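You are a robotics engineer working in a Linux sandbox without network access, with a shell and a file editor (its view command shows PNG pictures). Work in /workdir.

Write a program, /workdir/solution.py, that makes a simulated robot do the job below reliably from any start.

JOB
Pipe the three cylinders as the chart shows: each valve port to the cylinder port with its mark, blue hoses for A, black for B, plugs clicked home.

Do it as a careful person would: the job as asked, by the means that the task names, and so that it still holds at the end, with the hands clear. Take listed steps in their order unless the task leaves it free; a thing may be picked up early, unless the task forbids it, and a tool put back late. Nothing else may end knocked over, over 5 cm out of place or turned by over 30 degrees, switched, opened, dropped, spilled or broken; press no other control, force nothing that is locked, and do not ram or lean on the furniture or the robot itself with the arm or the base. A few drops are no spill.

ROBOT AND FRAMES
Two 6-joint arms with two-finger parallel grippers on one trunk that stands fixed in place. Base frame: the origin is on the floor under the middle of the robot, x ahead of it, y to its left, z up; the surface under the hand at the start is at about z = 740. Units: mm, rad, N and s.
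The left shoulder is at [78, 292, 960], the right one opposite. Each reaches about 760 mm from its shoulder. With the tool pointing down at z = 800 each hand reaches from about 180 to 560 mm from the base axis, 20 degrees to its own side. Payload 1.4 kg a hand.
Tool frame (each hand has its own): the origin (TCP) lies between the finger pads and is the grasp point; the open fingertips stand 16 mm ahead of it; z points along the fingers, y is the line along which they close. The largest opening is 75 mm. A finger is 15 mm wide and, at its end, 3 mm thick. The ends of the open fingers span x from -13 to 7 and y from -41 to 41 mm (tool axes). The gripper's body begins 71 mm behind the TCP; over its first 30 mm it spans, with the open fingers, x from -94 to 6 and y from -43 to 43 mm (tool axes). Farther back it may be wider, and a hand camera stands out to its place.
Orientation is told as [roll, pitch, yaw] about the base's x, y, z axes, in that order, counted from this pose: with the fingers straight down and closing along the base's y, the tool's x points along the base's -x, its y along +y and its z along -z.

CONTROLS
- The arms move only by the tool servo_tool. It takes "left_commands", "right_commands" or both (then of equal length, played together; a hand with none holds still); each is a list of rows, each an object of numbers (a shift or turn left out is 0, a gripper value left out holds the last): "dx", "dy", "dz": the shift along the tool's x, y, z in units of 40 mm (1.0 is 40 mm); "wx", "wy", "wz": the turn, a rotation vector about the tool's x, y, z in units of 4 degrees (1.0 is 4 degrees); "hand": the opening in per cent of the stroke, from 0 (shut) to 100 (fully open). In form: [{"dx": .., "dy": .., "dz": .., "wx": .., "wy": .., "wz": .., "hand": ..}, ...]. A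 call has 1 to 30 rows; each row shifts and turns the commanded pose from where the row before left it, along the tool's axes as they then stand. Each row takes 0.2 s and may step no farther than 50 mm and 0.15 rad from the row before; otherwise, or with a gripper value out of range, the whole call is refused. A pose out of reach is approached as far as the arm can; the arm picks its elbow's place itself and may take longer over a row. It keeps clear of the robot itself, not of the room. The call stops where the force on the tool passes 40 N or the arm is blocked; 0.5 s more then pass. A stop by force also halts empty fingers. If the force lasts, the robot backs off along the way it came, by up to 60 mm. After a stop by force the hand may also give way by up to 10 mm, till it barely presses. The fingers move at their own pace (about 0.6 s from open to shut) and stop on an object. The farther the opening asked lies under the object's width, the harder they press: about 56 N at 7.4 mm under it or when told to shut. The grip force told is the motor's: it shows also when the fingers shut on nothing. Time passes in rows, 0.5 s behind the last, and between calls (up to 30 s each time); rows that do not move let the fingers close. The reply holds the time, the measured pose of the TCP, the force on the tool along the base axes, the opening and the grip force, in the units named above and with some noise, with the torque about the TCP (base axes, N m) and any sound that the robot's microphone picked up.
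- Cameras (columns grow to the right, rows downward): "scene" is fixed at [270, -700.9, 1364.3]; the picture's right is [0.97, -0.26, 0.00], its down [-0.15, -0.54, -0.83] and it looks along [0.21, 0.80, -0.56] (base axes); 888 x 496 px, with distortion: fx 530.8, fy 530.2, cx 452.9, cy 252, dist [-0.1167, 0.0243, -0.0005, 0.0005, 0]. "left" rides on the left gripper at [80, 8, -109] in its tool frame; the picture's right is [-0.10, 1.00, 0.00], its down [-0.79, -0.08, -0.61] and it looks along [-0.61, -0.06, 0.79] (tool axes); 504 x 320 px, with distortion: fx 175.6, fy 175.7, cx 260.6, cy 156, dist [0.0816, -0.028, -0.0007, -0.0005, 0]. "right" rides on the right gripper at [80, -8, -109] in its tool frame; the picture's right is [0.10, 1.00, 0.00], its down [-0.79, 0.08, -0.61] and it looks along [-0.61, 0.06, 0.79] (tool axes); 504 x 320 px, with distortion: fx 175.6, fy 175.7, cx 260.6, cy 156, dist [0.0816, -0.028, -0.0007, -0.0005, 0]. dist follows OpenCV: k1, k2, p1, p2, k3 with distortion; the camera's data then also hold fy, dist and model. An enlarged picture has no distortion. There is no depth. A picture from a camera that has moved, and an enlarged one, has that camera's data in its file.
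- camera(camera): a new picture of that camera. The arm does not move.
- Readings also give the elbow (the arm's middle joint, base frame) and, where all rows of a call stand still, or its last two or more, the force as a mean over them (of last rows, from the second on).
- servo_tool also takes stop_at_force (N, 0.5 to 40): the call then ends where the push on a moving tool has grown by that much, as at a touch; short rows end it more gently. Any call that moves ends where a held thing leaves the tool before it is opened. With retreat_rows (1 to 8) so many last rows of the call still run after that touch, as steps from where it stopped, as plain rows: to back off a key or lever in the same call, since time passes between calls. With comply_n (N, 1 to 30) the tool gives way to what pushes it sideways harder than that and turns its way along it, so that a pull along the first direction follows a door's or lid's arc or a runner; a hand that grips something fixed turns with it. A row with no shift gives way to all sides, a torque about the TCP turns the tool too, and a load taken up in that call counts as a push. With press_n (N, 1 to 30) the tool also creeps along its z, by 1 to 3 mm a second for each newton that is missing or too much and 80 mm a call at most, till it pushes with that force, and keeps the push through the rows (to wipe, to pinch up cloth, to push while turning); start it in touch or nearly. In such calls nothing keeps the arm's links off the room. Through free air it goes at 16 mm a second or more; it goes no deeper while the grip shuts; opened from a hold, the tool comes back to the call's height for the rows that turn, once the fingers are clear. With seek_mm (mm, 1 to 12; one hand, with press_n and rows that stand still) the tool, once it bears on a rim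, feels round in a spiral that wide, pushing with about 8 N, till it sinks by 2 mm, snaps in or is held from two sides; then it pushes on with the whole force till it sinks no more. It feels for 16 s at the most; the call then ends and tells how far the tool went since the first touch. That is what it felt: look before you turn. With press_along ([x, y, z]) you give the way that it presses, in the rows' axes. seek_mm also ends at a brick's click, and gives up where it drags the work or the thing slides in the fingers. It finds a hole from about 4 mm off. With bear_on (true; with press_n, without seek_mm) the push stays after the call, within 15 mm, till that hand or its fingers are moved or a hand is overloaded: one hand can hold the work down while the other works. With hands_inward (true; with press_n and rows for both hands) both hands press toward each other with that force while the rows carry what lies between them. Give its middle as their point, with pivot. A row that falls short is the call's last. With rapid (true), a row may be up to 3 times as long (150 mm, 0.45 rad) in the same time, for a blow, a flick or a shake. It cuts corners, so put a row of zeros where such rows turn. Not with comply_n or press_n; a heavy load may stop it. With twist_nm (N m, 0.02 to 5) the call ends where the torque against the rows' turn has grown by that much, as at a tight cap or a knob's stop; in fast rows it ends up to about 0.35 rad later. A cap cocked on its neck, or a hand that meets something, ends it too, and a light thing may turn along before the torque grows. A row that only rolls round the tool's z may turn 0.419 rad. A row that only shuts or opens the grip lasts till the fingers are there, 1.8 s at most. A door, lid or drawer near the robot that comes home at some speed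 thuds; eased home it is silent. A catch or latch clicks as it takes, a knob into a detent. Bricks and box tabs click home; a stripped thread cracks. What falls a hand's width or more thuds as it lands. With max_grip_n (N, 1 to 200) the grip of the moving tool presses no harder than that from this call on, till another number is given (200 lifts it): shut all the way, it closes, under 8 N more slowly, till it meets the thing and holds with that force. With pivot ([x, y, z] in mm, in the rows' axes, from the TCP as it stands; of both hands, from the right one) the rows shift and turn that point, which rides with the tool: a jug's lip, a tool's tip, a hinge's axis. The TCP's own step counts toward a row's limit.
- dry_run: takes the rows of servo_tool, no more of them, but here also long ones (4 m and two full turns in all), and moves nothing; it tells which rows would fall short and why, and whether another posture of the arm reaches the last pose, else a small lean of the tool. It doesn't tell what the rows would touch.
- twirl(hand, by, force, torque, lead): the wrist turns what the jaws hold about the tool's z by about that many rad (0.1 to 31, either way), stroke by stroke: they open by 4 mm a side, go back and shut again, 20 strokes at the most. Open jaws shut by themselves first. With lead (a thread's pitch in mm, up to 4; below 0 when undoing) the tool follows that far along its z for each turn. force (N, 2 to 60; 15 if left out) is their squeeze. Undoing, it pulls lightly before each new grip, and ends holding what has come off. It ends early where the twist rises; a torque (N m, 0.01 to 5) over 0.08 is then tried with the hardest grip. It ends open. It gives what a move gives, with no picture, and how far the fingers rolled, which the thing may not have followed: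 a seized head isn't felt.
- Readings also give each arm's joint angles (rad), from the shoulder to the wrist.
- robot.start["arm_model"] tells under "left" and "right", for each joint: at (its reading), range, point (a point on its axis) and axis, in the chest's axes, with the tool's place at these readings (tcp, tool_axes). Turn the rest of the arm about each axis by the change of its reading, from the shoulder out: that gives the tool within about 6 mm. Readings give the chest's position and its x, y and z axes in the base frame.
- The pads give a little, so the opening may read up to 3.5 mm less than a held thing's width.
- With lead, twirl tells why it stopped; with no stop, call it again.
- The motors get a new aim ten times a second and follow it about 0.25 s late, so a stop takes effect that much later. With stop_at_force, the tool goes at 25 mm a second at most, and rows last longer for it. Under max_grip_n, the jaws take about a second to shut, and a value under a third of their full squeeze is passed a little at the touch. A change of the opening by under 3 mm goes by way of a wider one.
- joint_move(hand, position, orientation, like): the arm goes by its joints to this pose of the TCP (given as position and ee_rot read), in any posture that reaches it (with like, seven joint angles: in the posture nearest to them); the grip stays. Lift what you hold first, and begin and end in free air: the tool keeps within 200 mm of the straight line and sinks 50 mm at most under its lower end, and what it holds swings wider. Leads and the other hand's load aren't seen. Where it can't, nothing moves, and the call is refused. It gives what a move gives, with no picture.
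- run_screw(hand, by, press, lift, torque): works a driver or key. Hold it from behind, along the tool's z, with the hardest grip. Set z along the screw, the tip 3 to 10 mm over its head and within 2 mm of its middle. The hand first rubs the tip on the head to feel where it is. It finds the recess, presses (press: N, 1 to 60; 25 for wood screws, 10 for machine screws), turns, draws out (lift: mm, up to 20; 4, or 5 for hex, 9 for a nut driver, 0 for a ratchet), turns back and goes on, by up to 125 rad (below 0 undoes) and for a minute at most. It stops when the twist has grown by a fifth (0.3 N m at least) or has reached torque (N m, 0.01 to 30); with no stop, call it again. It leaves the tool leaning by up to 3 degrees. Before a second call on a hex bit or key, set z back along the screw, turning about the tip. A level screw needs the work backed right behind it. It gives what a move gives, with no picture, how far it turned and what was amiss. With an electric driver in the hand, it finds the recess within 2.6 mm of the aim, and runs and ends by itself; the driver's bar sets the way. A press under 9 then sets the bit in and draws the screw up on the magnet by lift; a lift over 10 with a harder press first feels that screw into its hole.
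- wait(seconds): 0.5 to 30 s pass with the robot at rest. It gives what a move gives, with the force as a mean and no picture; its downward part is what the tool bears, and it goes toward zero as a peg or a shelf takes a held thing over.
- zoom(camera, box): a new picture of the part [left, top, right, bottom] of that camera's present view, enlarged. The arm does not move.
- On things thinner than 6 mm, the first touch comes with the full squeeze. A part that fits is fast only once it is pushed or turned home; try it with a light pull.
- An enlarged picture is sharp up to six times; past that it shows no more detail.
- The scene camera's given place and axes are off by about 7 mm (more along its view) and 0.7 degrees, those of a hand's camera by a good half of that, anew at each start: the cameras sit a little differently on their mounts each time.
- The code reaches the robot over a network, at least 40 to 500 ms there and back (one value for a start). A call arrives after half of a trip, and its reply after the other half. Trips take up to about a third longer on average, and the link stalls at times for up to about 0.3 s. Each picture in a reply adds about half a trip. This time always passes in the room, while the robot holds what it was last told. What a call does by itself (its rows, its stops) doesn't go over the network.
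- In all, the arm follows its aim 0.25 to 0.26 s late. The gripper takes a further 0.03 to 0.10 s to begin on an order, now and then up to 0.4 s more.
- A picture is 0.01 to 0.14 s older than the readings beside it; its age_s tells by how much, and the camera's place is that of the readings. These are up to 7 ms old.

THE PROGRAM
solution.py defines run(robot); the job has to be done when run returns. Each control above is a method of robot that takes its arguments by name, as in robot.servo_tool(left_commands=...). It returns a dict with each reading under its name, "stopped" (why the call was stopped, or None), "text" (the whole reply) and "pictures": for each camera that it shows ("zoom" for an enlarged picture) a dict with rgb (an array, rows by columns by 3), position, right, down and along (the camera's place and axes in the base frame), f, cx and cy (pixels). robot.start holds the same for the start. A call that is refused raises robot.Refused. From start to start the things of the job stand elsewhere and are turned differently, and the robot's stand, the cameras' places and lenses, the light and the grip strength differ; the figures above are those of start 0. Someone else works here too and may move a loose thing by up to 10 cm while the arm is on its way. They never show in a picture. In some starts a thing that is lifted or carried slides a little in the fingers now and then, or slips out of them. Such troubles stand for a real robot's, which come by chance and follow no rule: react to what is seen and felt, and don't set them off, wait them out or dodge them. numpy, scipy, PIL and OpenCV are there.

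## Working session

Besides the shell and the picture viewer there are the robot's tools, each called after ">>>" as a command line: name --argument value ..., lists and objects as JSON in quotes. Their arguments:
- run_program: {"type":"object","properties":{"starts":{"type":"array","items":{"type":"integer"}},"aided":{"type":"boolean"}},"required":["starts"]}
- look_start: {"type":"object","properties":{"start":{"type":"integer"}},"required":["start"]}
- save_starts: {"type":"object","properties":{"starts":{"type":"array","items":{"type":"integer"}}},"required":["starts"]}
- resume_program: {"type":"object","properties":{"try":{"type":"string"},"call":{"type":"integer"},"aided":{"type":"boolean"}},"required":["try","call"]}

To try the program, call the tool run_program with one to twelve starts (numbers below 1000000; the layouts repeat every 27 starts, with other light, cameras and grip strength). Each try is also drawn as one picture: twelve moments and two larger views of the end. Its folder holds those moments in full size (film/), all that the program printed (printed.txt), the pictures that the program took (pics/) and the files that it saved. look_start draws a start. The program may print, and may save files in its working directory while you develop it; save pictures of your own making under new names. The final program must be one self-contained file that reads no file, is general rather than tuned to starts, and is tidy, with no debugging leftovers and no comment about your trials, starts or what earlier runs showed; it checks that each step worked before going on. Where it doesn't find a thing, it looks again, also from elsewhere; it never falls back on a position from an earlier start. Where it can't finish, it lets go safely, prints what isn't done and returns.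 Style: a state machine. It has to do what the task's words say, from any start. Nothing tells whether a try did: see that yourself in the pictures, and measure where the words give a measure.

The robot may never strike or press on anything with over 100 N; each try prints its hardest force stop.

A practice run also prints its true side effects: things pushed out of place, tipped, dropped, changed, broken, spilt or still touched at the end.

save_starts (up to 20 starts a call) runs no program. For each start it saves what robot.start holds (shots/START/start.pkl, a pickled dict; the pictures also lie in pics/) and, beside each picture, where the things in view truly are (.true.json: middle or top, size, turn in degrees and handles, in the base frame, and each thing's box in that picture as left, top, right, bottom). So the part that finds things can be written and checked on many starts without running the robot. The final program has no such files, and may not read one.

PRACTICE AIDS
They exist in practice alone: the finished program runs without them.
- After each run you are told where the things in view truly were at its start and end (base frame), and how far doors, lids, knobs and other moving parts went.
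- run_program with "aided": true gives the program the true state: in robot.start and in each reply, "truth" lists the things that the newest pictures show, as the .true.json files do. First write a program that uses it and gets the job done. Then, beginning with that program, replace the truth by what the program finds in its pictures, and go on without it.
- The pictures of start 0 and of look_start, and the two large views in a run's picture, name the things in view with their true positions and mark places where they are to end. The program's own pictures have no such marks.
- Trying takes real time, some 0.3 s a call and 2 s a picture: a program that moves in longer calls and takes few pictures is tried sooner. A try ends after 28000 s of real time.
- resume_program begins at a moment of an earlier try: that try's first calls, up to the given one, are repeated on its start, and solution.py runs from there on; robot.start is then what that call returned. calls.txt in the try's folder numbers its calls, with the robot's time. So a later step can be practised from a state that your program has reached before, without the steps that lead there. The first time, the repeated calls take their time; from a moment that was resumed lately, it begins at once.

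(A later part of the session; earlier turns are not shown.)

```bash
cd /workdir/dev && sed -n 420,460p src/g_job.py; cat src/f_plan.py
```

```text
            arm.push(arm.pose(), X, (8, 2))
        self.let_go(shifted(arm.pose(), [-12, 0, 60]))
        return self.survey

    def recover(self):
        """Frees the hand, a held plug being laid on the table first, and starts over from a fresh look."""
        arm, pose = self.arm, self.arm.pose()
        self.tables, self.plugs, self.fumbles = [], [], self.fumbles + 1
        if self.held is not None and arm.opening > 12 and self.fumbles < 4:
            grasp, plug = self.move.grasp, pose @ self.held
            move = self.planner.handover(grasp.plug, self.move.port, [grasp]) if self.fumbles == 1 else None
            below = Plug(grasp.plug.colour, np.clip(plug[:2, 3], *OPEN_TABLE), np.arctan2(plug[1, 0], plug[0, 0]))
            self.move.spot = below if self.fumbles > 1 else grasp.plug if move is None else move.spot
            if pose[0, 3] > -70 and pose[2, 3] > 40:
                arm.move(shifted(pose, -30 * X), step=10, learn=False)
            return self.lay_down
        if pose[2, 3] < HOVER or arm.towing:
            up = pose[:3, :3] @ [-np.sin(TILT), 0, -np.cos(TILT)]
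            retreats = [shifted(pose, HOVER * up + aside) for aside in (0, [-15, 30 * arm.sign, 0], [-40, 70 * arm.sign, 0])]
            self.let_go(next((retreat for retreat in retreats if arm.solve(retreat, margin=0.05) is not None), pose))
        self.fumbles = 0
        return self.calibrate

    def finish(self):
        """Takes both hands clear and tells what is left."""
        try:
            self.park()
        except (Trouble, self.robot.Refused) as trouble:
            print(f'finish: {trouble}')
        left = [name(port) for port in PORTS if port not in self.plugged - self.unseated]
        print('Not done: no plug is home in ' + ', '.join(left) if left else 'All six hoses are piped.')


def run(robot):
    Piping(robot).run()
# ---------------------------------------------------------------- room to move, grasps and plans

TILT = np.radians(30)
ANY_TILT = (TILT, 0.1, -0.3)
FINGERTIP_DROP = 17.2
FINGERTIP_REACH = 16.0
HOVER = 90.0
HOSE_REACH = 385.0
HANGING = 520.0
TOWING = 110.0
TOWING_ARC = ((0, 425), (260, 425), (420, 320), (520, 170))
HANDOVER = 10.0
AWKWARD = 22.0
CYLINDER_FIRST = 20.0
UPPER_VALVES = (('valve', '2A'), ('valve', '2B'))
OPEN_TABLE = np.array([(-200, -480), (-85, 480)])
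RIG_BOXES = [((0, -439, 0), (104, 439, 11)), ((0, -115, 0), (60, 115, 76)), ((20, -115, 0), (60, 115, 96)),
             ((0, 186, 0), (34, 440, 76)), ((0, -440, 0), (34, -186, 76)), ((50, -130, 0), (84, 130, 154))]
GRASP_ANGLES = [(0, 0), (12, 0), (24, 0), (0, 12), (12, 12), (-12, 12), (0, 22), (12, 22), (-12, 22), (24, 12)]


@lru_cache
def gripper_points(opening):
    """Points on the fingers, the body and the camera, in the tool's frame."""
    depths = np.linspace(-13, 71, 11)
    fronts = np.interp(depths, (-16, 4, 20, 33, 41, 46), (-2, -18, -33, -52, -74, -93))
    widths = opening / 2 + np.interp(depths, (-14, 14, 30, 50, 70), (2, 7, 12, 20, 25))
    fingers = [grid(np.linspace(front, 7, 6), (-width, width), [-depth])
               for depth, front, width in zip(depths, fronts, widths)]
    return np.vstack([*fingers, grid(np.linspace(-94, 6, 8), np.linspace(-43, 43, 6), (-71, -101)),
                      grid(np.linspace(60, 105, 4), np.linspace(-30, 30, 5), (-100, -135))])


class Room:
    """What the gripper has to keep clear of: the rig, the plugs in it and the robot's own foot."""

    def __init__(self, plugged):
        sticking_out = [(mouth - [BOOT_END + HEX_END if port in plugged else 0, 9, 9], mouth + [FITTING, 9, 9])
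                        for port, mouth in PORTS.items()]
        self.low, self.high = np.array(RIG_BOXES + sticking_out, float).transpose(1, 0, 2)

    def clearance(self, arm, pose, opening):
        points = carried(pose, gripper_points(round(opening)))
        outside = np.maximum(np.maximum(self.low - points[:, None], points[:, None] - self.high), 0)
        return np.sqrt((outside ** 2).sum(-1).min())

    @staticmethod
    def clear_of_foot(arm, pose):
        points = carried(arm.rig() @ pose, [(0, 0, -110), (80, 0, -109), (-94, 0, -85)])
        ahead = points[:, 0] + np.minimum(np.abs(points[:, 1]), 300) / 15 > (241, 203, 190)
        off_shoulder = np.linalg.norm((points - arm.chain.points[0])[:, :2], axis=1) > 132
        return np.all(ahead & off_shoulder | (points[:, 2] > 895))

    def admits(self, arm, poses, opening, margin=3.5):
        """Whether the gripper has room in all these poses, and the arm reaches the first and the last."""
        return (all(self.clear_of_foot(arm, pose) and self.clearance(arm, pose, opening) > margin for pose in poses)
                and all(arm.solve(pose) is not None for pose in (poses[0], poses[-1])))


@dataclass(eq=False)
class Grasp:
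    """A way to take a plug from the table: the tool swung off the plug's heading and leant sideways."""
    arm: Arm
    plug: Plug
    swing: float = 0.0
    lean: float = 0.0
    cost: float = 0.0
    tilt: float = TILT

    def opening(self):
        return 27 + 24 * abs(np.sin(self.swing)) - 8 * abs(self.lean)

    def rise(self, opening):
        """How far the TCP stands over the plug's axis when the lower fingertip touches the table."""
        return FINGERTIP_DROP + ((opening / 2 + 2) * abs(np.sin(self.lean)) - PLUG_HEIGHT) / np.cos(self.lean)

    def behind(self):
        """How far the TCP stands behind the fingertips, seen from above."""
        return FINGERTIP_REACH * np.sin(self.tilt)

    def dip(self):
        """As much of the plug's dip as the tool follows."""
        return np.clip(self.plug.dip * np.cos(self.swing), -0.24, 0.16)

    def pose(self, height=0.0):
        axes = rotation(Z * (self.plug.heading + self.swing)) @ rotation(X * self.lean)
        dipped, behind = axes @ rotation(Y * self.dip()), self.behind() - 8 * abs(np.sin(self.swing)) - 6 * abs(self.lean)
        place = self.plug.pose()[:3, 3] + dipped @ [-behind, 0, self.rise(self.opening())] + height * axes[:, 2]
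        return frame(place, dipped @ tool_axes(0, self.tilt))

    def held(self):
        """The plug's pose in the tool's frame, once the fingers have lined it up."""
        plug = level_frame((self.behind(), 0, -self.rise(16)), 0 if self.forward() else np.pi)
        return frame(axes=tool_axes(0, self.tilt).T @ rotation(-Y * self.dip())) @ plug @ frame(axes=rotation(Y * self.plug.dip))

    def forward(self):
        return np.cos(self.swing) > 0

    def at(self, spot):
        """The same hold on the plug, lying on that spot."""
        return Grasp(self.arm, spot, 0 if self.forward() else np.pi, tilt=self.tilt)

    def carrying(self, piece):
        """The tool's pose with the piece of hose in this place, tilted as suits the room before the rig."""
        return replace(self, plug=piece, tilt=min(self.tilt + 0.6, TILT)).pose()

    def fits(self, room):
        return room.admits(self.arm, [self.pose(height) for height in (0, 20, 40, 65, HOVER)], self.opening())


def insertion(arm, port, held, room):
    """The plug's pose at home in the port, rolled as the arm needs it; None if the arm can't get there."""
    for roll in np.radians([0, -12, 12, -24, 24]):
        home = home_pose(port) @ frame(axes=rotation(X * roll))
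        if room.admits(arm, [shifted(home, -X * gap) @ inverse(held) for gap in (-2, 20, 45)], 26, margin=1.0):
            return home
    return None


def open_ports(plugged):
    """The ports that may come next. A begun hose is finished first; the hoses of the upper
    cylinder come last and begin at the valve, as they hang in front of it."""
    left = [port for port in PORTS if port not in plugged]
    begun = [port for port in left if other_port(port) in plugged]
    return begun or [port for port in left if port[1][0] != '2'] or [port for port in left if port[0] == 'valve']


def landing_spots(port):
    """Where the far plug of a hose that begins at this port may lie: towards its other port, so that
    the hose need not cross itself."""
    side = np.sign(PORTS[other_port(port)][1] - PORTS[port][1])
    return [Plug(colour_of(port), np.array([x, PORTS[port][1] + side * span]), side * np.pi / 2)
            for x, span in ((-105, 365), (-125, 330), (-130, 365), (-90, 330), (-150, 365))]


def stretch(arm, place):
    """What it costs that the arm has to reach over to the other side."""
    return max(-arm.sign * (place[1] + arm.calibration.values[1]), 0) / 60


def doubling(plug, landing):
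    """What it costs that the plug does not lie at the end of its hose which points to the landing."""
    return 4 * (1 - np.cos(plug.heading - landing.heading))


def hoisted(grasp, point, direction):
    """The tool's pose that holds the plug at this point, its stem as near to the direction as the arm can; or None."""
    way = point - carried(inverse(grasp.arm.rig()), grasp.arm.chain.points[0])
    options = []
    for swing, pitch in np.radians(grid(np.arange(-60, 61, 15), np.arange(10, 91, 15))):
        axes = rotation(Z * (np.arctan2(way[1], way[0]) + swing)) @ rotation(-Y * pitch)
        options.append((np.linalg.norm(axes[:, 0] - unit(direction)) + 0.3 * abs(swing), axes))
    poses = (frame(point, axes) @ inverse(grasp.held()) for _, axes in sorted(options, key=lambda option: option[0])[:20])
    return next((pose for pose in poses if grasp.arm.solve(pose) is not None), None)


def hoisting(grasp, landing):
    """The tool's poses that draw a hose out until it hangs free beyond the landing, and those that set its far
    plug down and tow it there, the hose taut, since slack would push the plug away. None if one is out of reach."""
    start, top = np.r_[grasp.plug.place, 0], np.r_[landing.point(TOWING), 0]
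    way = np.r_[landing.point(-1) - landing.place, 0]
    if np.cos(grasp.plug.heading - landing.heading) > 0.3:
        first = (start + top) / 2 - 40 * way + 190 * Z, 0.5 * Z - way
    else:
        first = np.clip(start, (-170, -480, 0), (-70, 480, 0)) + HANGING * Z, Z
    stops = [first, (top + HANGING * Z, Z)] + [(top + s * way + z * Z, s * way + z * Z) for s, z in TOWING_ARC]
    poses = list(takewhile(lambda pose: pose is not None, (hoisted(grasp, *stop) for stop in stops)))
    return (poses[:2], poses[2:]) if len(poses) == len(stops) else None


@lru_cache(4096)
def shelter(plug, port):
    """What it would cost to take the plug from under the loop that the hose of this port is going to make."""
    first, last = (carried(home_pose(end), -X * BOOT_END)[:2] for end in (port, other_port(port)))
    depth = np.sqrt(2 * (HOSE_LENGTH / np.pi) ** 2 - (last - first)[1] ** 2 / 4) + 5
    angles = np.linspace(0, np.pi, 60)[:, None]
    loop = (first + last) / 2 + np.cos(angles) * (last - first) / 2 - np.sin(angles) * depth * X[:2]
    room = np.linalg.norm(loop - plug.place, axis=1).min() - np.interp(plug.place[0], (-150, -60), (15, 55))
    return np.interp(room, (-5, 20), (AWKWARD, 0))


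@dataclass
class Move:
    """What to take, and the port to put it into or else the spot to lay it down on. The first plug
    of a hose has a landing for the other one. With no port, it is the hose itself that is taken,
    and it goes to its spot by way of the landing, high up."""
    grasp: Grasp
    port: tuple
    spot: Plug = None
    landing: Plug = None
    cost: float = 0.0


class Planner:
    """Chooses the next move from one look at the table."""

    def __init__(self, arms, plugged, table, plugs, hoses, loops, misses):
        self.arms, self.plugged, self.table, self.plugs, self.misses = arms, plugged, table, plugs, misses
        self.room, self.hoses = Room(plugged), hoses
        self.courses = {hose: table.draped(hose) for hose in hoses + loops}
        self.hose_layer = np.maximum(table.layers['blue'], table.layers['black'])
        for method in (self.crowd, self.grasp, self.takers, self.handiness, self.landings, self.prospect):
            setattr(self, method.__name__, lru_cache(None)(method))

    def crowd(self, gone):
        """A map of how much lies about each spot, once the hose of that plug is gone."""
        layer = np.maximum(self.hose_layer, (1 - self.table.layers['table']) ** 4)
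        for hose in self.hoses:
            if gone is not None and gone in hose.ends:
                plugs = [np.array([end.point(-BOOT_END), end.point(STEM_TIP)]) for end in filter(None, hose.ends)]
                self.table.paint(layer, [hose.route, *plugs], 0, 20)
        return cv2.GaussianBlur(layer, (0, 0), 18)

    def crowding(self, place, gone=None):
        """What it costs to leave a plug here, among other things or away from the open table."""
        astray = np.linalg.norm(place - np.clip(place, *OPEN_TABLE))
        return 70 * self.table.sample(self.crowd(gone), place[None])[0] + astray / 5

    def clutter(self, plug):
        """What it costs that other plugs or hoses lie where the fingers come down, or would be pinched too."""
        axes = rotation(Z * plug.heading)[:2, :2]
        places = plug.place + patch(np.arange(-10, 9, 3), (-16, -14, -12, 12, 14, 16)) @ axes.T
        taken, gap = self.table.sample(self.hose_layer, places, outside=1.0), np.inf
        for other in self.plugs:
            if np.linalg.norm(other.place - plug.place) > 5:
                taken = np.maximum(taken, other.distances(places) < 8)
        for hose, (course, rise) in self.courses.items():
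            if not hose.holds(plug):
                along, across = ((course - plug.place) @ axes).T
                gap = min(gap, np.hypot(np.maximum(np.abs(along + 3 + rise / 5) - plug.SPAN, 0), across).min())
        return 8 * np.sort(taken)[-4:].mean() + np.interp(gap, (3, 9, 15), (2 * AWKWARD, AWKWARD + 4, 0))

    def grasp(self, plug, arm, backward=False, tilts=(TILT,)):
        """The arm's best way to take the plug, or None. Only the first tilt suits the ports."""
        base = self.clutter(plug) + stretch(arm, plug.place)
        options = [Grasp(arm, plug, side * swing + np.pi * backward, side * lean,
                         base + 6 * abs(swing) + 18 * lean + 4 * (TILT - tilt), tilt)
                   for tilt in tilts[:1 if plug.place[0] > -130 else None]
                   for swing, lean in np.radians(GRASP_ANGLES[:None if tilt == TILT else 4]) for side in (1, -1)]
        for option in options:
            option.cost += sum(3 + 4 * (miss.arm is arm and (miss.swing, miss.lean) == (option.swing, option.lean))
                               for miss in self.misses if np.linalg.norm(miss.plug.place - plug.place) < 15)
        return next((o for o in sorted(options, key=lambda option: option.cost) if o.fits(self.room)), None)

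    def takers(self, port):
        """The arms that can put a plug into the port and, if it is a hose's first, lay the hose out before that."""
        middle = Plug(colour_of(port), np.array([-130, PORTS[port][1]]), 0)
        return [arm for arm in self.arms if insertion(arm, port, Grasp(arm, middle).held(), self.room) is not None and (
            other_port(port) in self.plugged or any(hoisting(Grasp(arm, middle), spot) for spot in landing_spots(port)[:2]))]

    def handiness(self, port, rank):
        """In how many ways a plug on one of this port's landing spots could be taken to the other port."""
        spot, far_port = landing_spots(port)[rank], other_port(port)
        grasps = (Grasp(arm, replace(spot, heading=spot.heading + turn)) for arm in self.arms for turn in (-0.2, 0.2))
        return sum(grasp.fits(self.room) and insertion(grasp.arm, far_port, grasp.held(), self.room) is not None
                   for grasp in grasps)

    def landings(self, plug, port):
        """Spots for the far plug of a hose that begins with this plug at this port, with their costs; the best first."""
        options = []
        for rank, spot in enumerate(landing_spots(port)):
            alike = sum(likeness(spot, other) for other in self.plugs if other is not plug)
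            crowding = np.mean([self.crowding(spot.point(along), plug) for along in (0, -30, -60)])
            options.append((crowding + 4 * max(2 - self.handiness(port, rank), 0) + 5 * alike + rank ** 2 / 4, spot))
        return sorted(options, key=lambda option: option[0])

    def onward(self, spot, port):
        """Roughly what it costs to take a plug from this spot to the port."""
        first = other_port(port) not in self.plugged
        reach = min((stretch(arm, spot.place) for arm in self.takers(port)), default=0)
        return reach + first * doubling(spot, landing_spots(port)[0])

    def spots(self, plug, port, later):
        """Clear spots, the best first: those from which an arm could take the plug straight to the port,
        or, if it is to be taken later, those that no loop is going to cover."""
        anchor = home_pose(other_port(port))[:2, 3] if other_port(port) in self.plugged else None
        options = []
        for place in grid((-110.0, -135, -160, -185), np.arange(-360, 361, 30)):
            spots = [Plug(plug.colour, place, heading) for heading in np.radians([0, -35, 35, -70, 70, -100, 100])]
            detour, backing = np.linalg.norm(place - plug.place), (plug.place - place) @ (plug.point(1) - plug.place)
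            if (detour > 30 and (anchor is None or np.linalg.norm(place - anchor) < HOSE_REACH)
                    and not (later and any(shelter(spots[0], end) for end in PORTS if end[1] != port[1]))):
                cost = self.crowding(place) + (detour + later * max(backing, 0)) / 80 + abs(place[1] - PORTS[port][1]) / 200
                options += [(cost + abs(spot.heading) / 2 + abs(wrapped(spot.heading - plug.heading))
                             + self.onward(spot, port) / 4, spot) for spot in spots]
        return (spot for _, spot in sorted(options, key=lambda option: option[0])[:250]
                if later or any(Grasp(arm, spot).fits(self.room) for arm in self.takers(port)))

    def handover(self, plug, port, grasps=None, later=False):
        """A move that lays the plug down where an arm can take it on to the port, or None."""
        grasps = grasps or [self.grasp(plug, arm, backward, ANY_TILT) for backward in (False, True) for arm in self.arms]
        grasps = sorted(filter(None, grasps), key=lambda grasp: grasp.cost + 5 * (not grasp.forward()))
        for spot in self.spots(plug, port, later) if grasps else ():
            for grasp in grasps:
                if grasp.at(spot).fits(self.room):
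                    return Move(grasp, port, spot, cost=HANDOVER + grasp.cost + self.onward(spot, port))
        return None

    def precaution(self, move):
        """A move that lays a plug aside if, once this move's loop is made, its hose would have none free; or None."""
        moves = []
        for hose in self.hoses:
            plugs = list(filter(None, hose.ends))
            if hose.is_loose() and not hose.holds(move.grasp.plug) and all(
                    any(shelter(plug, port) > AWKWARD / 2 for port in (*self.plugged, move.port)) for plug in plugs):
                last = next(port for port in UPPER_VALVES if colour_of(port) == plugs[0].colour)
                moves += [self.handover(plug, last, later=True) for plug in plugs]
        return min((move for move in moves if move and move.grasp.cost < AWKWARD), key=lambda move: move.cost, default=None)

    def direct(self, plug, port):
        """The best move that takes the plug straight to the port, or None."""
        for grasp in sorted(filter(None, (self.grasp(plug, arm) for arm in self.takers(port))), key=lambda g: g.cost):
            if other_port(port) in self.plugged:
                return Move(grasp, port, cost=grasp.cost)
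            for cost, spot in self.landings(plug, port):
                if hoisting(grasp, spot) is not None:
                    cost += grasp.cost + doubling(plug, spot) - self.landings(plug, port)[0][0]
                    return Move(grasp, port, landing=spot, cost=cost)
        return None

    def prospect(self, hoses, plugged):
        """The least that the loops are going to hinder in taking these loose hoses, in the best order."""
        costs = []
        for port in [port for port in open_ports(plugged) if port[0] == 'valve']:
            for hose in [hose for hose in hoses if hose.ends[0].colour == colour_of(port)]:
                first = min(max((shelter(plug, end) for end in plugged), default=0) + doubling(plug, landing_spots(port)[0])
                            for plug in filter(None, hose.ends))
                costs.append(first + self.prospect(hoses - {hose}, plugged | {port, other_port(port)}))
        return min(costs, default=0)

    def outlook(self, hose, port):
        """What it costs, beyond the move itself, to begin this hose at this port: for the loose hoses that lie
        on top of it, and for those that its loop is going to cover."""
        own, burden = self.table.sample(colour_of(port), hose.route), 0
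        others = [other for other in self.hoses if not other.holds(hose.ends[0])]
        for other in others:
            crossing = np.linalg.norm(hose.route[:, None] - other.route, axis=2).min(1) < 3.5
            burden += (own[crossing] < 0.35).any()
        plugged = frozenset(end for begun in (*self.plugged, port) for end in (begun, other_port(begun)))
        later = self.prospect(frozenset(other for other in others if other.is_loose()), plugged)
        return (self.landings(hose.ends[0], port)[0][0] + 14 * burden + later - hose.route[:, 0].mean() / 40
                + CYLINDER_FIRST * (port[0] == 'cylinder'))

    def lifts(self, piece, tail, end, anchor, leash):
        """Ways to lift a piece of hose and set it down pointing away from the anchor, each with its cost: the
        tail beyond the piece is to bring its plug from that end to a clear place, the piece staying on its leash."""
        high = min(tail + 15, anchor[2] + 0.9 * leash)
        low = min(0.6 * tail + 10, high)
        for place in grid((-50, -80, -120, -160), anchor[1] + np.arange(-400, 401, 25)):
            span, way = np.linalg.norm(place - anchor[:2]), unit(place - anchor[:2])
            rest, heading = place + 0.85 * tail * way, np.arctan2(way[1], way[0])
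            turn = abs(wrapped(heading - piece.heading))
            if (0.6 * leash < np.hypot(span, low - anchor[2]) < leash and turn < 2 and rest[0] > self.table.front + 40
                    and np.linalg.norm(rest - end) > 50):
                top = anchor[:2] + way * min(span, np.sqrt(leash ** 2 - (high - anchor[2]) ** 2))
                cost = self.crowding(rest) + np.linalg.norm(place - piece.place) / 60 + turn + (tail / 70) ** 2
                yield cost, piece, Piece(piece.colour, top, heading, height=high), Piece(piece.colour, place, heading, height=low)

    def drag(self, hose):
        """A move that takes the hose itself and lifts its far end out into the open, or None."""
        (near, far), route, options, best = hose.ends, hose.route, [], None
        if hose.is_loose():
            colour, anchor, slack = near.colour, np.r_[route[0], 0], 100
        else:
            colour, anchor, slack = colour_of(near), carried(home_pose(near), -X * BOOT_END), -50
        for k in range(24, len(route) - 3):
            way, length = route[k + 2] - route[k - 2], k * TRACE_STEP
            piece = Piece(colour, route[k], np.arctan2(way[1], way[0]))
            if (route[k, 0] > self.table.front + 15 and self.table.sample(colour, route[k - 2:k + 3]).mean() > 0.15
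                    and self.clutter(piece) < AWKWARD / 2 and all(plug.distances(route[k:k + 1]) > 20 for plug in self.plugs)):
                tail, end = max(HOSE_LENGTH - length, 15) + BOOT_END, route[-1] if far is None else far.place
                options += sorted(self.lifts(piece, tail, end, anchor, length + slack), key=lambda option: option[0])[:8]
        for cost, piece, top, down in sorted(options, key=lambda option: option[0]):
            for grasp in (self.grasp(piece, arm, backward, ANY_TILT) for arm in self.arms for backward in (False, True)
                          if best is None or cost + self.clutter(piece) < best.cost):
                if grasp and (best is None or cost + grasp.cost < best.cost) and self.room.admits(
                        grasp.arm, [grasp.carrying(spot) for spot in (top, down)], 26):
                    best = Move(grasp, None, down, top, cost + grasp.cost)
        return best

    def choose(self, may_drag):
        """The cheapest move, or None if there is none."""
        hoses, ports = self.hoses + [hose.reversed() for hose in self.hoses], open_ports(self.plugged)
        begun = [hose for hose in hoses if hose.ends[0] in [other_port(port) for port in ports]]
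        loose = [(hose, port) for hose in hoses if hose.is_loose() and hose.ends[0] is not None for port in ports
                 if hose.ends[0].colour == colour_of(port) and other_port(port) not in self.plugged and self.takers(port)]
        wishes = [(0, hose.ends[1], other_port(hose.ends[0])) for hose in begun if hose.ends[1] is not None]
        wishes += [(self.outlook(hose, port), hose.ends[0], port) for hose, port in loose]
        best = Move(None, None, cost=np.inf)
        for manner, least in ((self.direct, 0), (self.handover, HANDOVER)):
            for cost, plug, port in sorted(wishes, key=lambda wish: wish[0]):
                move = manner(plug, port) if cost + least + self.clutter(plug) < best.cost else None
                if move is not None:
                    move.cost += cost + 2 * AWKWARD * (move.grasp.cost > AWKWARD)
                    best = min(best, move, key=lambda move: move.cost)
        bearable = AWKWARD * (1.8 if begun and not self.misses else 1)
        if may_drag if best.grasp is None else best.grasp.cost > bearable:
            drags = filter(None, map(self.drag, begun or {hose for hose, _ in loose}))
            best = min(drags, key=lambda move: move.cost, default=best)
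        if best.port and best.landing and len(self.misses) < 4:
            return self.precaution(best) or best
        return best if best.grasp else None
```

```bash
cd /workdir/dev && cat src/e_zplug.py; cat hooks.py; cat st.py; cat build.py; cat ed.py
```

```text
# ---------------------------------------------------------------- a plug from close by

HEX_CORNER = 8.66
BEVEL = 0.45
BOOT_RADII = (5.9, 3.55)
STEM_RADIUS = 3.0
PLUG_AGREEMENT = 0.37
GOOD_AGREEMENT = 0.44
PLUG_PROFILE = ((-BOOT_END - 0.01, -BOOT_END, -HEX_END, 0.01 - HEX_END, HEX_END, HEX_END + 0.01, STEM_TIP, STEM_TIP + 0.01),
                (2.5, BOOT_RADII[1], BOOT_RADII[0], 7.4, 7.4, STEM_RADIUS, STEM_RADIUS, 0))


def radial(angle):
    return np.cos(angle) * Z + np.sin(angle) * Y


def plug_edges(colour, roll, eye):
    """The edges of a plug, its hexagon rolled so far, that show from this point of its frame."""
    edges, channel, none = Edges(0.12), NOT_BLUE if colour == 'blue' else LIGHT, np.zeros(3)
    for angle in roll + np.arange(6) * np.pi / 3:
        first, second = HEX_CORNER * radial(angle), HEX_CORNER * radial(angle + np.pi / 3)
        face, neighbour = radial(angle + np.pi / 6), radial(angle - np.pi / 6)
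        facing, rear, front = face @ eye > 7.5, -HEX_END * X, HEX_END * X
        if facing:
            edges.line(rear + BEVEL * X + first, rear + BEVEL * X + second, -face, none, LIGHT, 7)
            edges.line(front + first, front + second, face, none, ANY_CHANGE, 7, 0.8)
        else:
            edges.line(rear + first, rear + second, face, none, ANY_CHANGE, 5, 0.6)
        if facing or neighbour @ eye > 7.5:
            edges.line(rear + first, front + first, unit(np.cross(X, eye)), none, ANY_CHANGE, 6, 0.4)
    edges.circle(-HEX_END * X, Z, Y, BOOT_RADII[0], channel, 28)
    edges.circle(-BOOT_END * X, Z, Y, BOOT_RADII[1], ANY_CHANGE, 14, weight=0.6)
    edges.circle(STEM_TIP * X, Z, Y, STEM_RADIUS, ANY_CHANGE, 10, weight=0.5)
    taper, bearing = (BOOT_RADII[0] - BOOT_RADII[1]) / (BOOT_END - HEX_END), np.arctan2(eye[1], eye[2])
    grazing = np.arccos(np.clip((BOOT_RADII[0] + taper * (eye[0] + HEX_END)) / np.hypot(*eye[1:]), -1, 1))
    for side in (1, -1):
        out = radial(bearing + side * grazing)
        edges.line(BOOT_RADII[0] * out - HEX_END * X, BOOT_RADII[1] * out - BOOT_END * X, out, none, channel, 7)
        out = STEM_RADIUS * radial(bearing + side * np.pi / 2)
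        edges.line(out + HEX_END * X, out + STEM_TIP * X, out, none, ANY_CHANGE, 6, 0.6)
    points = edges.rows[:, None, :3]
    rays = points + unit(eye - points) * np.arange(0.5, 40)[:, None]
    covered = np.linalg.norm(rays[..., 1:], axis=-1) < np.interp(rays[..., 0], *PLUG_PROFILE) - 0.15
    return edges.only(~covered.any(1))


class Grain:
    """Where a picture has edges, faint or strong, and which way they run: a complex number of
    twice the edge's angle for each pixel."""

    def __init__(self, picture):
        self.picture, self.blurs = picture, {}
        lifted = cv2.GaussianBlur(16 * np.sqrt(picture.rgb + 4), (0, 0), 0.9)
        squares = ((np.gradient(lifted, axis=1) + 1j * np.gradient(lifted, axis=0)) ** 2).mean(2)
        squares = squares / (cv2.GaussianBlur(np.abs(squares), (0, 0), 3) + 0.5 * np.abs(squares) + 1)
        self.field = np.dstack([squares.real, squares.imag]).astype(np.float32)

    def scores(self, edges, seen, centre, twists, blur):
        """The mean agreement with the edges, blurred by so many mm, for each twist of the pose."""
        rows, _, normals, scale = edges.in_view(self.picture, seen)
        if not len(rows):
            return np.zeros(len(twists))
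        sigma = round(max(blur * np.median(scale), 0.5), 1)
        if sigma not in self.blurs:
            self.blurs[sigma] = cv2.GaussianBlur(self.field, (0, 0), sigma)
        turns = Rotation.from_rotvec(twists[:, 3:]).as_matrix()
        points = (rows[:, :3] - centre) @ turns.transpose(0, 2, 1) + centre + twists[:, None, :3]
        pixels = self.picture.pixels(carried(seen, points)).astype(np.float32)
        doubled = np.c_[normals[:, 0] ** 2 - normals[:, 1] ** 2, 2 * normals[:, 0] * normals[:, 1]]
        return (cv2.remap(self.blurs[sigma], pixels, None, cv2.INTER_LINEAR) * doubled).sum(2) @ rows[:, 13] / edges.rows[:, 13].sum()


def fit_plug(picture, camera, colour, expected, doubt, random):
    """A plug's pose near the expected one, and how well its edges agree with the picture.
    The doubt is that of a twist about the middle of the hexagon's rear face."""
    grain, expected, centre, starts, fits = Grain(picture), inverse(camera) @ expected, -HEX_END * X, [], []
    for roll in np.arange(5) * np.pi / 15:
        edges = plug_edges(colour, roll, inverse(expected)[:3, 3])
        twists = random.multivariate_normal(np.zeros(6), doubt, 5000)
        for twist in twists[np.argsort(-grain.scores(edges, expected, centre, twists, 0.5))[:6]]:
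            seen = expected @ twist_frame(twist, centre)
            for blur in (0.4, 0.3, 0.2):
                trials = random.multivariate_normal(np.zeros(6), blur ** 2 * sight_doubt(seen), 250)
                scores = grain.scores(edges, seen, centre, trials, blur)
                seen = seen @ twist_frame(trials[np.argsort(-scores)[:3]].mean(0), centre)
            starts.append((scores.max(), roll, seen))
    for _, roll, seen in sorted(starts, key=lambda start: -start[0])[:8]:
        edges = plug_edges(colour, roll, inverse(seen)[:3, 3])
        seen = edges.fit([picture], seen, centre, doubt + spread(0, [6, 0, 0]), (0.7, 0.5, 0.4, 0.3))[0]
        fits.append((camera @ seen, grain.scores(edges, seen, centre, np.zeros((1, 6)), 0.1)[0]))
    return max(fits, key=lambda fit: fit[1])


def examine(arm, plug, random, rounds):
    """The loose plug as a close-up shows it, or None if there is no plug. One that does not show
    well where it was expected is sought higher up and more aslant, for so many rounds."""
    picture = close_up(arm, carried(plug.pose(), 2 * X), 6)
    camera, raised = arm.camera(picture.joints), replace(plug, height=PLUG_HEIGHT + 12, dip=0.15).pose()
    pose, agreement = fit_plug(picture, camera, plug.colour, plug.pose(), spread([3.5, 3.5, 1.5], [3, 6, 4]), random)
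    for _ in range(rounds):
        if agreement < GOOD_AGREEMENT:
            rough = fit_plug(picture, camera, plug.colour, raised, spread(7, [3, 10, 6]), random)[0]
            fit = fit_plug(picture, camera, plug.colour, rough, 2 * sight_doubt(inverse(camera) @ rough), random)
            if fit[1] > GOOD_AGREEMENT:
                pose, agreement = fit
    if agreement < PLUG_AGREEMENT:
        return None
    place, eye, dip = pose[:3, 3], camera[:3, 3], -np.arcsin(pose[2, 0])
    height = max(place[2], PLUG_HEIGHT + HEX_END * max(abs(dip) - 0.03, 0))
    place = place + (eye - place) * (height - place[2]) / (eye[2] - place[2])
    return Plug(plug.colour, place[:2], np.arctan2(pose[1, 0], pose[0, 0]), plug.score, height, dip)


def protrusion(arm, port, random):
    """How far a close-up shows the port's plug to stand out of its home; infinite if it shows the bare rings."""
    picture = close_up(arm, PORTS[port] - 10 * X, 5)
    camera, rings, home = arm.camera(picture.joints), add_rings(Edges(), port), home_pose(port)
    pose, agreement = fit_plug(picture, camera, colour_of(port), shifted(home, -3 * X), spread([4, 2, 2], [3, 2, 2]), random)
    if agreement > 0.3:
        miss, sight = (pose - home)[:3, 3], pose[:3, 3] - camera[:3, 3]
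        return miss[2] * sight[0] / sight[2] - miss[0]
    seen = rings.search(picture, inverse(camera), PORTS[port], spread(2.5, 0.1), (1.5, 1, 0.7), random)
    _, _, count, share = rings.fit([picture], seen, PORTS[port], spread(1, 0.1), (1.5, 1.2))
    return np.inf if count * share > 0.7 * len(rings.rows) else 0.0


def sight_doubt(seen):
    """How a pose that looks nearly right may still be off: mostly along the line of sight."""
    sight = unit(inverse(seen)[:3, 3])
    return spread(1.2, [9, 6, 4]) + 60 * np.pad(np.outer(sight, sight), (0, 3))

# ======== development hooks
import os as _os, pickle as _pk, sys as _sys, time as _time
np.set_printoptions(precision=1, suppress=True, linewidth=170)
_J=[None];_CPU={};_N=[0];_T0=_time.time();_CALLS=[0];_MOV=[];_TRUTH=[None]
_print=print
def print(*a,**k):
    with open('dev.txt','a') as f: _print(*a,file=f)
def note(kind,**kw):
    _os.makedirs('rec',exist_ok=True);_pk.dump(dict(kind=kind,call=_CALLS[0],**kw),open('rec/%04d_%s.pkl'%(_N[0],kind),'wb'));_N[0]+=1
class Spy:
    def __init__(s,r):
        s.r=r;s.start=r.start;s.Refused=r.Refused;s.last=None;note('start',start=r.start)
    def __getattr__(s,name):
        def f(**kw):
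            s.last=getattr(s.r,name)(**kw);_CALLS[0]+=1
            if s.last.get('stopped') or 'out of reach' in s.last['text']: print('   !',_CALLS[0],name,str(s.last.get('stopped'))[:75],[l[:170] for l in s.last['text'].split('\n') if 'out of reach' in l])
            ex=[k for k in s.last if not k.startswith(('left','right','chest','stop','text','time','pictures','truth','taken')) and 'times' not in k]
            if ex: print('   extra',_CALLS[0],{k:s.last[k] for k in ex})
            return s.last
        return f
def _who():
    f=_sys._getframe(2)
    while f.f_code.co_name in('protrusion','<setcomp>','close_up','examine','sight','_ex','<listcomp>'): f=f.f_back
    return f.f_code.co_name
_pi=Picture.__init__
def _init(s,arm,box=None):
    _pi(s,arm,box);r=arm.robot.last;d=dict(list(r['pictures'].values())[0]);d['rgb']=cv2.imencode('.png',d['rgb'])[1]
    s.no=_N[0];s.truth=r.get('truth')
    note('pic',side=arm.side,box=box,data=d,opening=arm.opening,angles=arm.angles,corr=arm.correction,values=arm.calibration.values,cov=arm.calibration.covariance,by=_who(),truth=s.truth,plugged=set(_J[0].plugged),held=_J[0].held,port=_J[0].move and _J[0].move.port,colour=_J[0].move and _J[0].move.grasp.plug.colour,other={a.side:(a.calibration.values,) for a in _J[0].arms})
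Picture.__init__=_init
_fit=Edges.fit;_Q=[]
def _f(s,*a,**k):
    r=_fit(s,*a,**k);_Q.append((r[2],round(float(r[3]),2)));return r
Edges.fit=_f
_loc=locate
def locate(arm,pictures,*a,**k):
    _Q.clear();arm.correction=np.eye(4);pred=arm.calibration.predict(arm,pictures[0].joints)[0];ok=_loc(arm,pictures,*a,**k);r=arm.camera(pictures[0].joints) if ok else None
    tw=None if r is None else twist_between(pred,r)*[1,1,1,57.3,57.3,57.3]
    note('loc',nos=[p.no for p in pictures],camera=r,values=arm.calibration.values,corr=arm.correction)
    print('   loc',pictures[0].no,_who(),arm.side,max(_Q,key=lambda q:q[0]*q[1]),tw);return ok
_play=Arm.play
def _p(s,aims,opening=None):
    q0=s.joints;r=_play(s,aims,opening);_MOV.append(dict(side=s.side,q0=q0,aims=np.array(aims),q=s.joints,ok=r,known=s.aim_known,call=_CALLS[0],by=_sys._getframe(1).f_code.co_name,lag=s.lag,droop=s.droop));return r
Arm.play=_p

def _fmt(e): return '%s(%.0f,%.0f,%.0f|%.2f)'%(e.colour[:3],*e.place,np.degrees(e.heading),e.score) if isinstance(e,Plug) else e[0][0]+e[1]
def _wrap(n):
    f=getattr(Piping,n)
    def g(s):
        c=_CALLS[0];t=_time.time()
        if n in('pick','align','recover','drag','enter'): print(n,'call',c,'pic',_N[0])
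        t=_time.process_time()
        try: r=f(s)
        finally: _CPU[n]=_CPU.get(n,0)+_time.process_time()-t
        if n=='count': print('   count',len(s.plugs),'unseen',s.unseen('blue'),s.unseen('black'))
        if n=='release': print('HOME',_fmt(s.move.port),'tries',s.tries,'n',len(s.plugged))
        if n=='pick': print('   gap',s.arm.opening)
        return r
    g.__name__=n;setattr(Piping,n,g)
for _n in 'calibrate survey count drag hoist plan pick lay_down align enter back_out press release confirm inspect reseat recover'.split(): _wrap(_n)
_ch=Planner.choose
def choose(s,*a,**k):
    t=_time.time();hoses=s.hoses;m=_ch(s,*a,**k);F=lambda e:'?' if e is None else _fmt(e)
    note('plan',hoses=[(h.ends,h.route,h.margin) for h in hoses] and [([(e.colour,e.place,e.heading,e.score,e.height,e.dip) if isinstance(e,Plug) else e for e in h.ends],h.route,h.margin) for h in hoses],args=(a,k))
    if m is None: print('PLAN none',len(_J[0].tables),'pic',_N[0])
    else: print('PLAN %.0fs'%(_time.time()-t),m.grasp.arm.side,_fmt(m.grasp.plug),'sw %.0f ln %.0f t %.0f gc %.1f'%(np.degrees(m.grasp.swing),np.degrees(m.grasp.lean),np.degrees(m.grasp.tilt),m.grasp.cost),'->',_fmt(m.port) if m.port else 'DRAG',m.spot and _fmt(m.spot),'c %.0f'%m.cost,'' if m.landing is None else 'land '+_fmt(m.landing),'pic',_N[0])
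    print('   links',*['%s-%s:%.0f'%(*map(F,h.ends),h.margin) for h in hoses]);return m
Planner.choose=choose
_push=Arm.push
def _pu(s,pose,d,forces,**k):
    r=_push(s,pose,d,forces,**k);J=_J[0]
    if J.held is not None and d[0]: print('   push',forces[-1],carried(inverse(J.home)@s.pose()@J.held,X*STEM_TIP)-X*HEX_END,s.robot.last[s.side+'_force'],s.opening)
    return r
Arm.push=_pu
_steer=Piping.steer
def _st(s,goal,point,*a,**k):
    c=_CALLS[0];r=_steer(s,goal,point,*a,**k);print('   steer',_CALLS[0]-c,carried(s.arm.pose(),point)-carried(goal,point));return r
Piping.steer=_st
_fp=fit_plug
def fit_plug(picture,camera,colour,expected,doubt,random):
    r=_fp(picture,camera,colour,expected,doubt,random);w=_who();note('fit',no=picture.no,camera=camera,colour=colour,expected=expected,pose=r[0],score=r[1],by=w)
    print('   fit',w,picture.no,'%.2f'%r[1],twist_between(np.eye(4),inverse(expected)@r[0])*[1,1,1,57.3,57.3,57.3],_EX[0] if w in('count','pick') else '');return r
_exa=examine;_EX=['']
def _ex(arm,plug,*a):
    _EX[0]=_fmt(plug);return _exa(arm,plug,*a)
examine=_ex
_si=Piping.sight
def sight(s,**k):
    r=_si(s,**k);print('   tip',s.tip(),r);return r
Piping.sight=sight
_pr=protrusion
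def protrusion(arm,port,random):
    r=_pr(arm,port,random);print('   out',_fmt(port),'%.1f'%r)
    if r>1.7: print('seat: %s stands out %.0f'%(_fmt(port),r))
    return r
def run(robot):
    J=_J[0]=Piping(Spy(robot))
    try: J.run()
    except BaseException:
        import traceback;print(traceback.format_exc());_print(traceback.format_exc()[-600:])
    _pk.dump(_MOV,open('moves.pkl','wb'));print('CPU',{k:round(v) for k,v in _CPU.items()});print('END calls',_CALLS[0],'real %.0f'%(_time.time()-_T0));_print(len(J.plugged),'plugged')
import sys,glob,re,collections
# one line per start: sequence of outcomes
for d in sorted(glob.glob('/workdir/runs/%s*'%sys.argv[1])):
    out=[]
    for l in open(d+'/dev.txt'):
        if l.startswith('HOME'): w=l.split();out.append(w[1]+('' if w[3]=='0' else '('+w[3]+')'))
        elif l.startswith('PLAN none'): out.append('-')
        elif l.startswith('PLAN') and ' None c' not in l: out.append('D' if 'DRAG' in l else 'H')
        elif re.match(r'\w+: ',l) and not l.startswith('Not'): out.append('['+l.strip().replace('the ','')[:44]+']')
        elif 'Traceback' in l: out.append('CRASH')
        elif l.startswith('END'): out.append(l.strip()[4:])
    s=[];
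    for o in out:
        if s and s[-1][0]==o: s[-1][1]+=1
        else: s.append([o,1])
    t=' '.join(o+('x%d'%n if n>1 else '') for o,n in s);t=re.sub(r'(.{12,}?)\1{1,}',r'{\1}*',t)
    print(d.split('/')[-1],t)
import sys,glob
src=''.join(open(f).read() for f in sorted(glob.glob('/workdir/dev/src/*.py')))
open('/workdir/dev/lib.py','w').write(src)
if len(sys.argv)>1:
    extra=''.join(open('/workdir/dev/'+f+'.py').read() for f in sys.argv[1:] if f!='final')
    open('/workdir/solution.py','w').write(src+extra)
def sub(f,a,b,n=1):
    s=open('/workdir/dev/src/'+f).read();assert a in s,(f,a);open('/workdir/dev/src/'+f,'w').write(s.replace(a,b,n))
def cut(f,a,b,new):
    s=open('/workdir/dev/src/'+f).read();i=s.index(a);j=s.index(b,i) if b else len(s);open('/workdir/dev/src/'+f,'w').write(s[:i]+new+s[j:])
```

```bash
cd /workdir/runs && grep -h "extra" 037_start4*/dev.txt | sed 's/extra [0-9]*//' | sort | uniq -c | sort -rn | head; grep -n "does not go into" 037_start44/dev.txt 037_start47/dev.txt; grep -h -B1 -A12 "^PLAN.* sw -\?24 " 037_start44/dev.txt | cut -c1-200 | head -70
```

```text
    121     {'heard': 'snap'}
      3     {'heard': 'thud'}
      1     {'heard': 'pop'}
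037_start44/dev.txt:394:back_out: the plug does not go into valve 2B
037_start47/dev.txt:65:back_out: the plug does not go into valve 3B
   count 6 unseen 0 0
PLAN 2s right blu(-54,-239,-93|0.90) sw 24 ln 0 t 30 gc 2.5 -> v3A None c 10 land blu(-130,-422,-90|0.00) pic 349
   links blu(-217,287,84|0.97)-blu(-199,-167,-88|0.94):108 blu(-54,-239,-93|0.90)-blu(-53,216,90|0.86):108 bla(-98,-39,-82|0.83)-bla(-145,361,13|0.80):40
   loc 349 plan right (82, 0.77) None
pick call 416 pic 351
   fit pick 351 0.59 [-3.2  0.7 -2.9 -0.8  0.4  0.3] blu(-54,-239,-93|0.90)
   steer 5 [-0.1  0.1 -0.6]
   gap 15.3
align call 438 pic 353
   steer 2 [-2.  -1.2 -0.1]
   fit align 353 0.72 [-3.3  0.4 -0.2 13.5  0.6  0.1] 
   loc 355 align right (348, 0.84) [-0.2 -0.  -0.1 -0.3  0.   0.2]
   tip [-23.7  -0.4  -1.1] True
enter call 447 pic 358
--
   count 4 unseen 0 0
PLAN 2s right bla(-99,-40,-83|0.77) sw 24 ln 0 t 30 gc 9.4 -> v2B None c 16 land bla(-130,-384,-90|0.00) pic 410
   links blu(-219,289,83|0.96)-blu(-198,-168,-88|0.94):40 bla(-146,361,15|0.79)-bla(-99,-40,-83|0.77):40
   loc 410 plan right (185, 0.81) [0.1 1.5 0.5 0.1 0.  0.2]
pick call 541 pic 412
   fit pick 412 0.61 [ 3.9  3.4 -6.1 -2.6 -2.1  0.7] bla(-99,-40,-83|0.77)
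   steer 3 [0.9 0.4 0.3]
   gap 15.4
align call 563 pic 414
   steer 2 [-1.9  0.9  1.4]
   fit align 414 0.63 [-6.6  0.3 -2.1 -9.5  1.5 -0.1] 
   loc 416 align right (301, 0.82) [-0.1  0.1 -0.6 -0.2 -0.1  0.1]
   tip [-26.5   1.3  -1.9] True
enter call 571 pic 419
```

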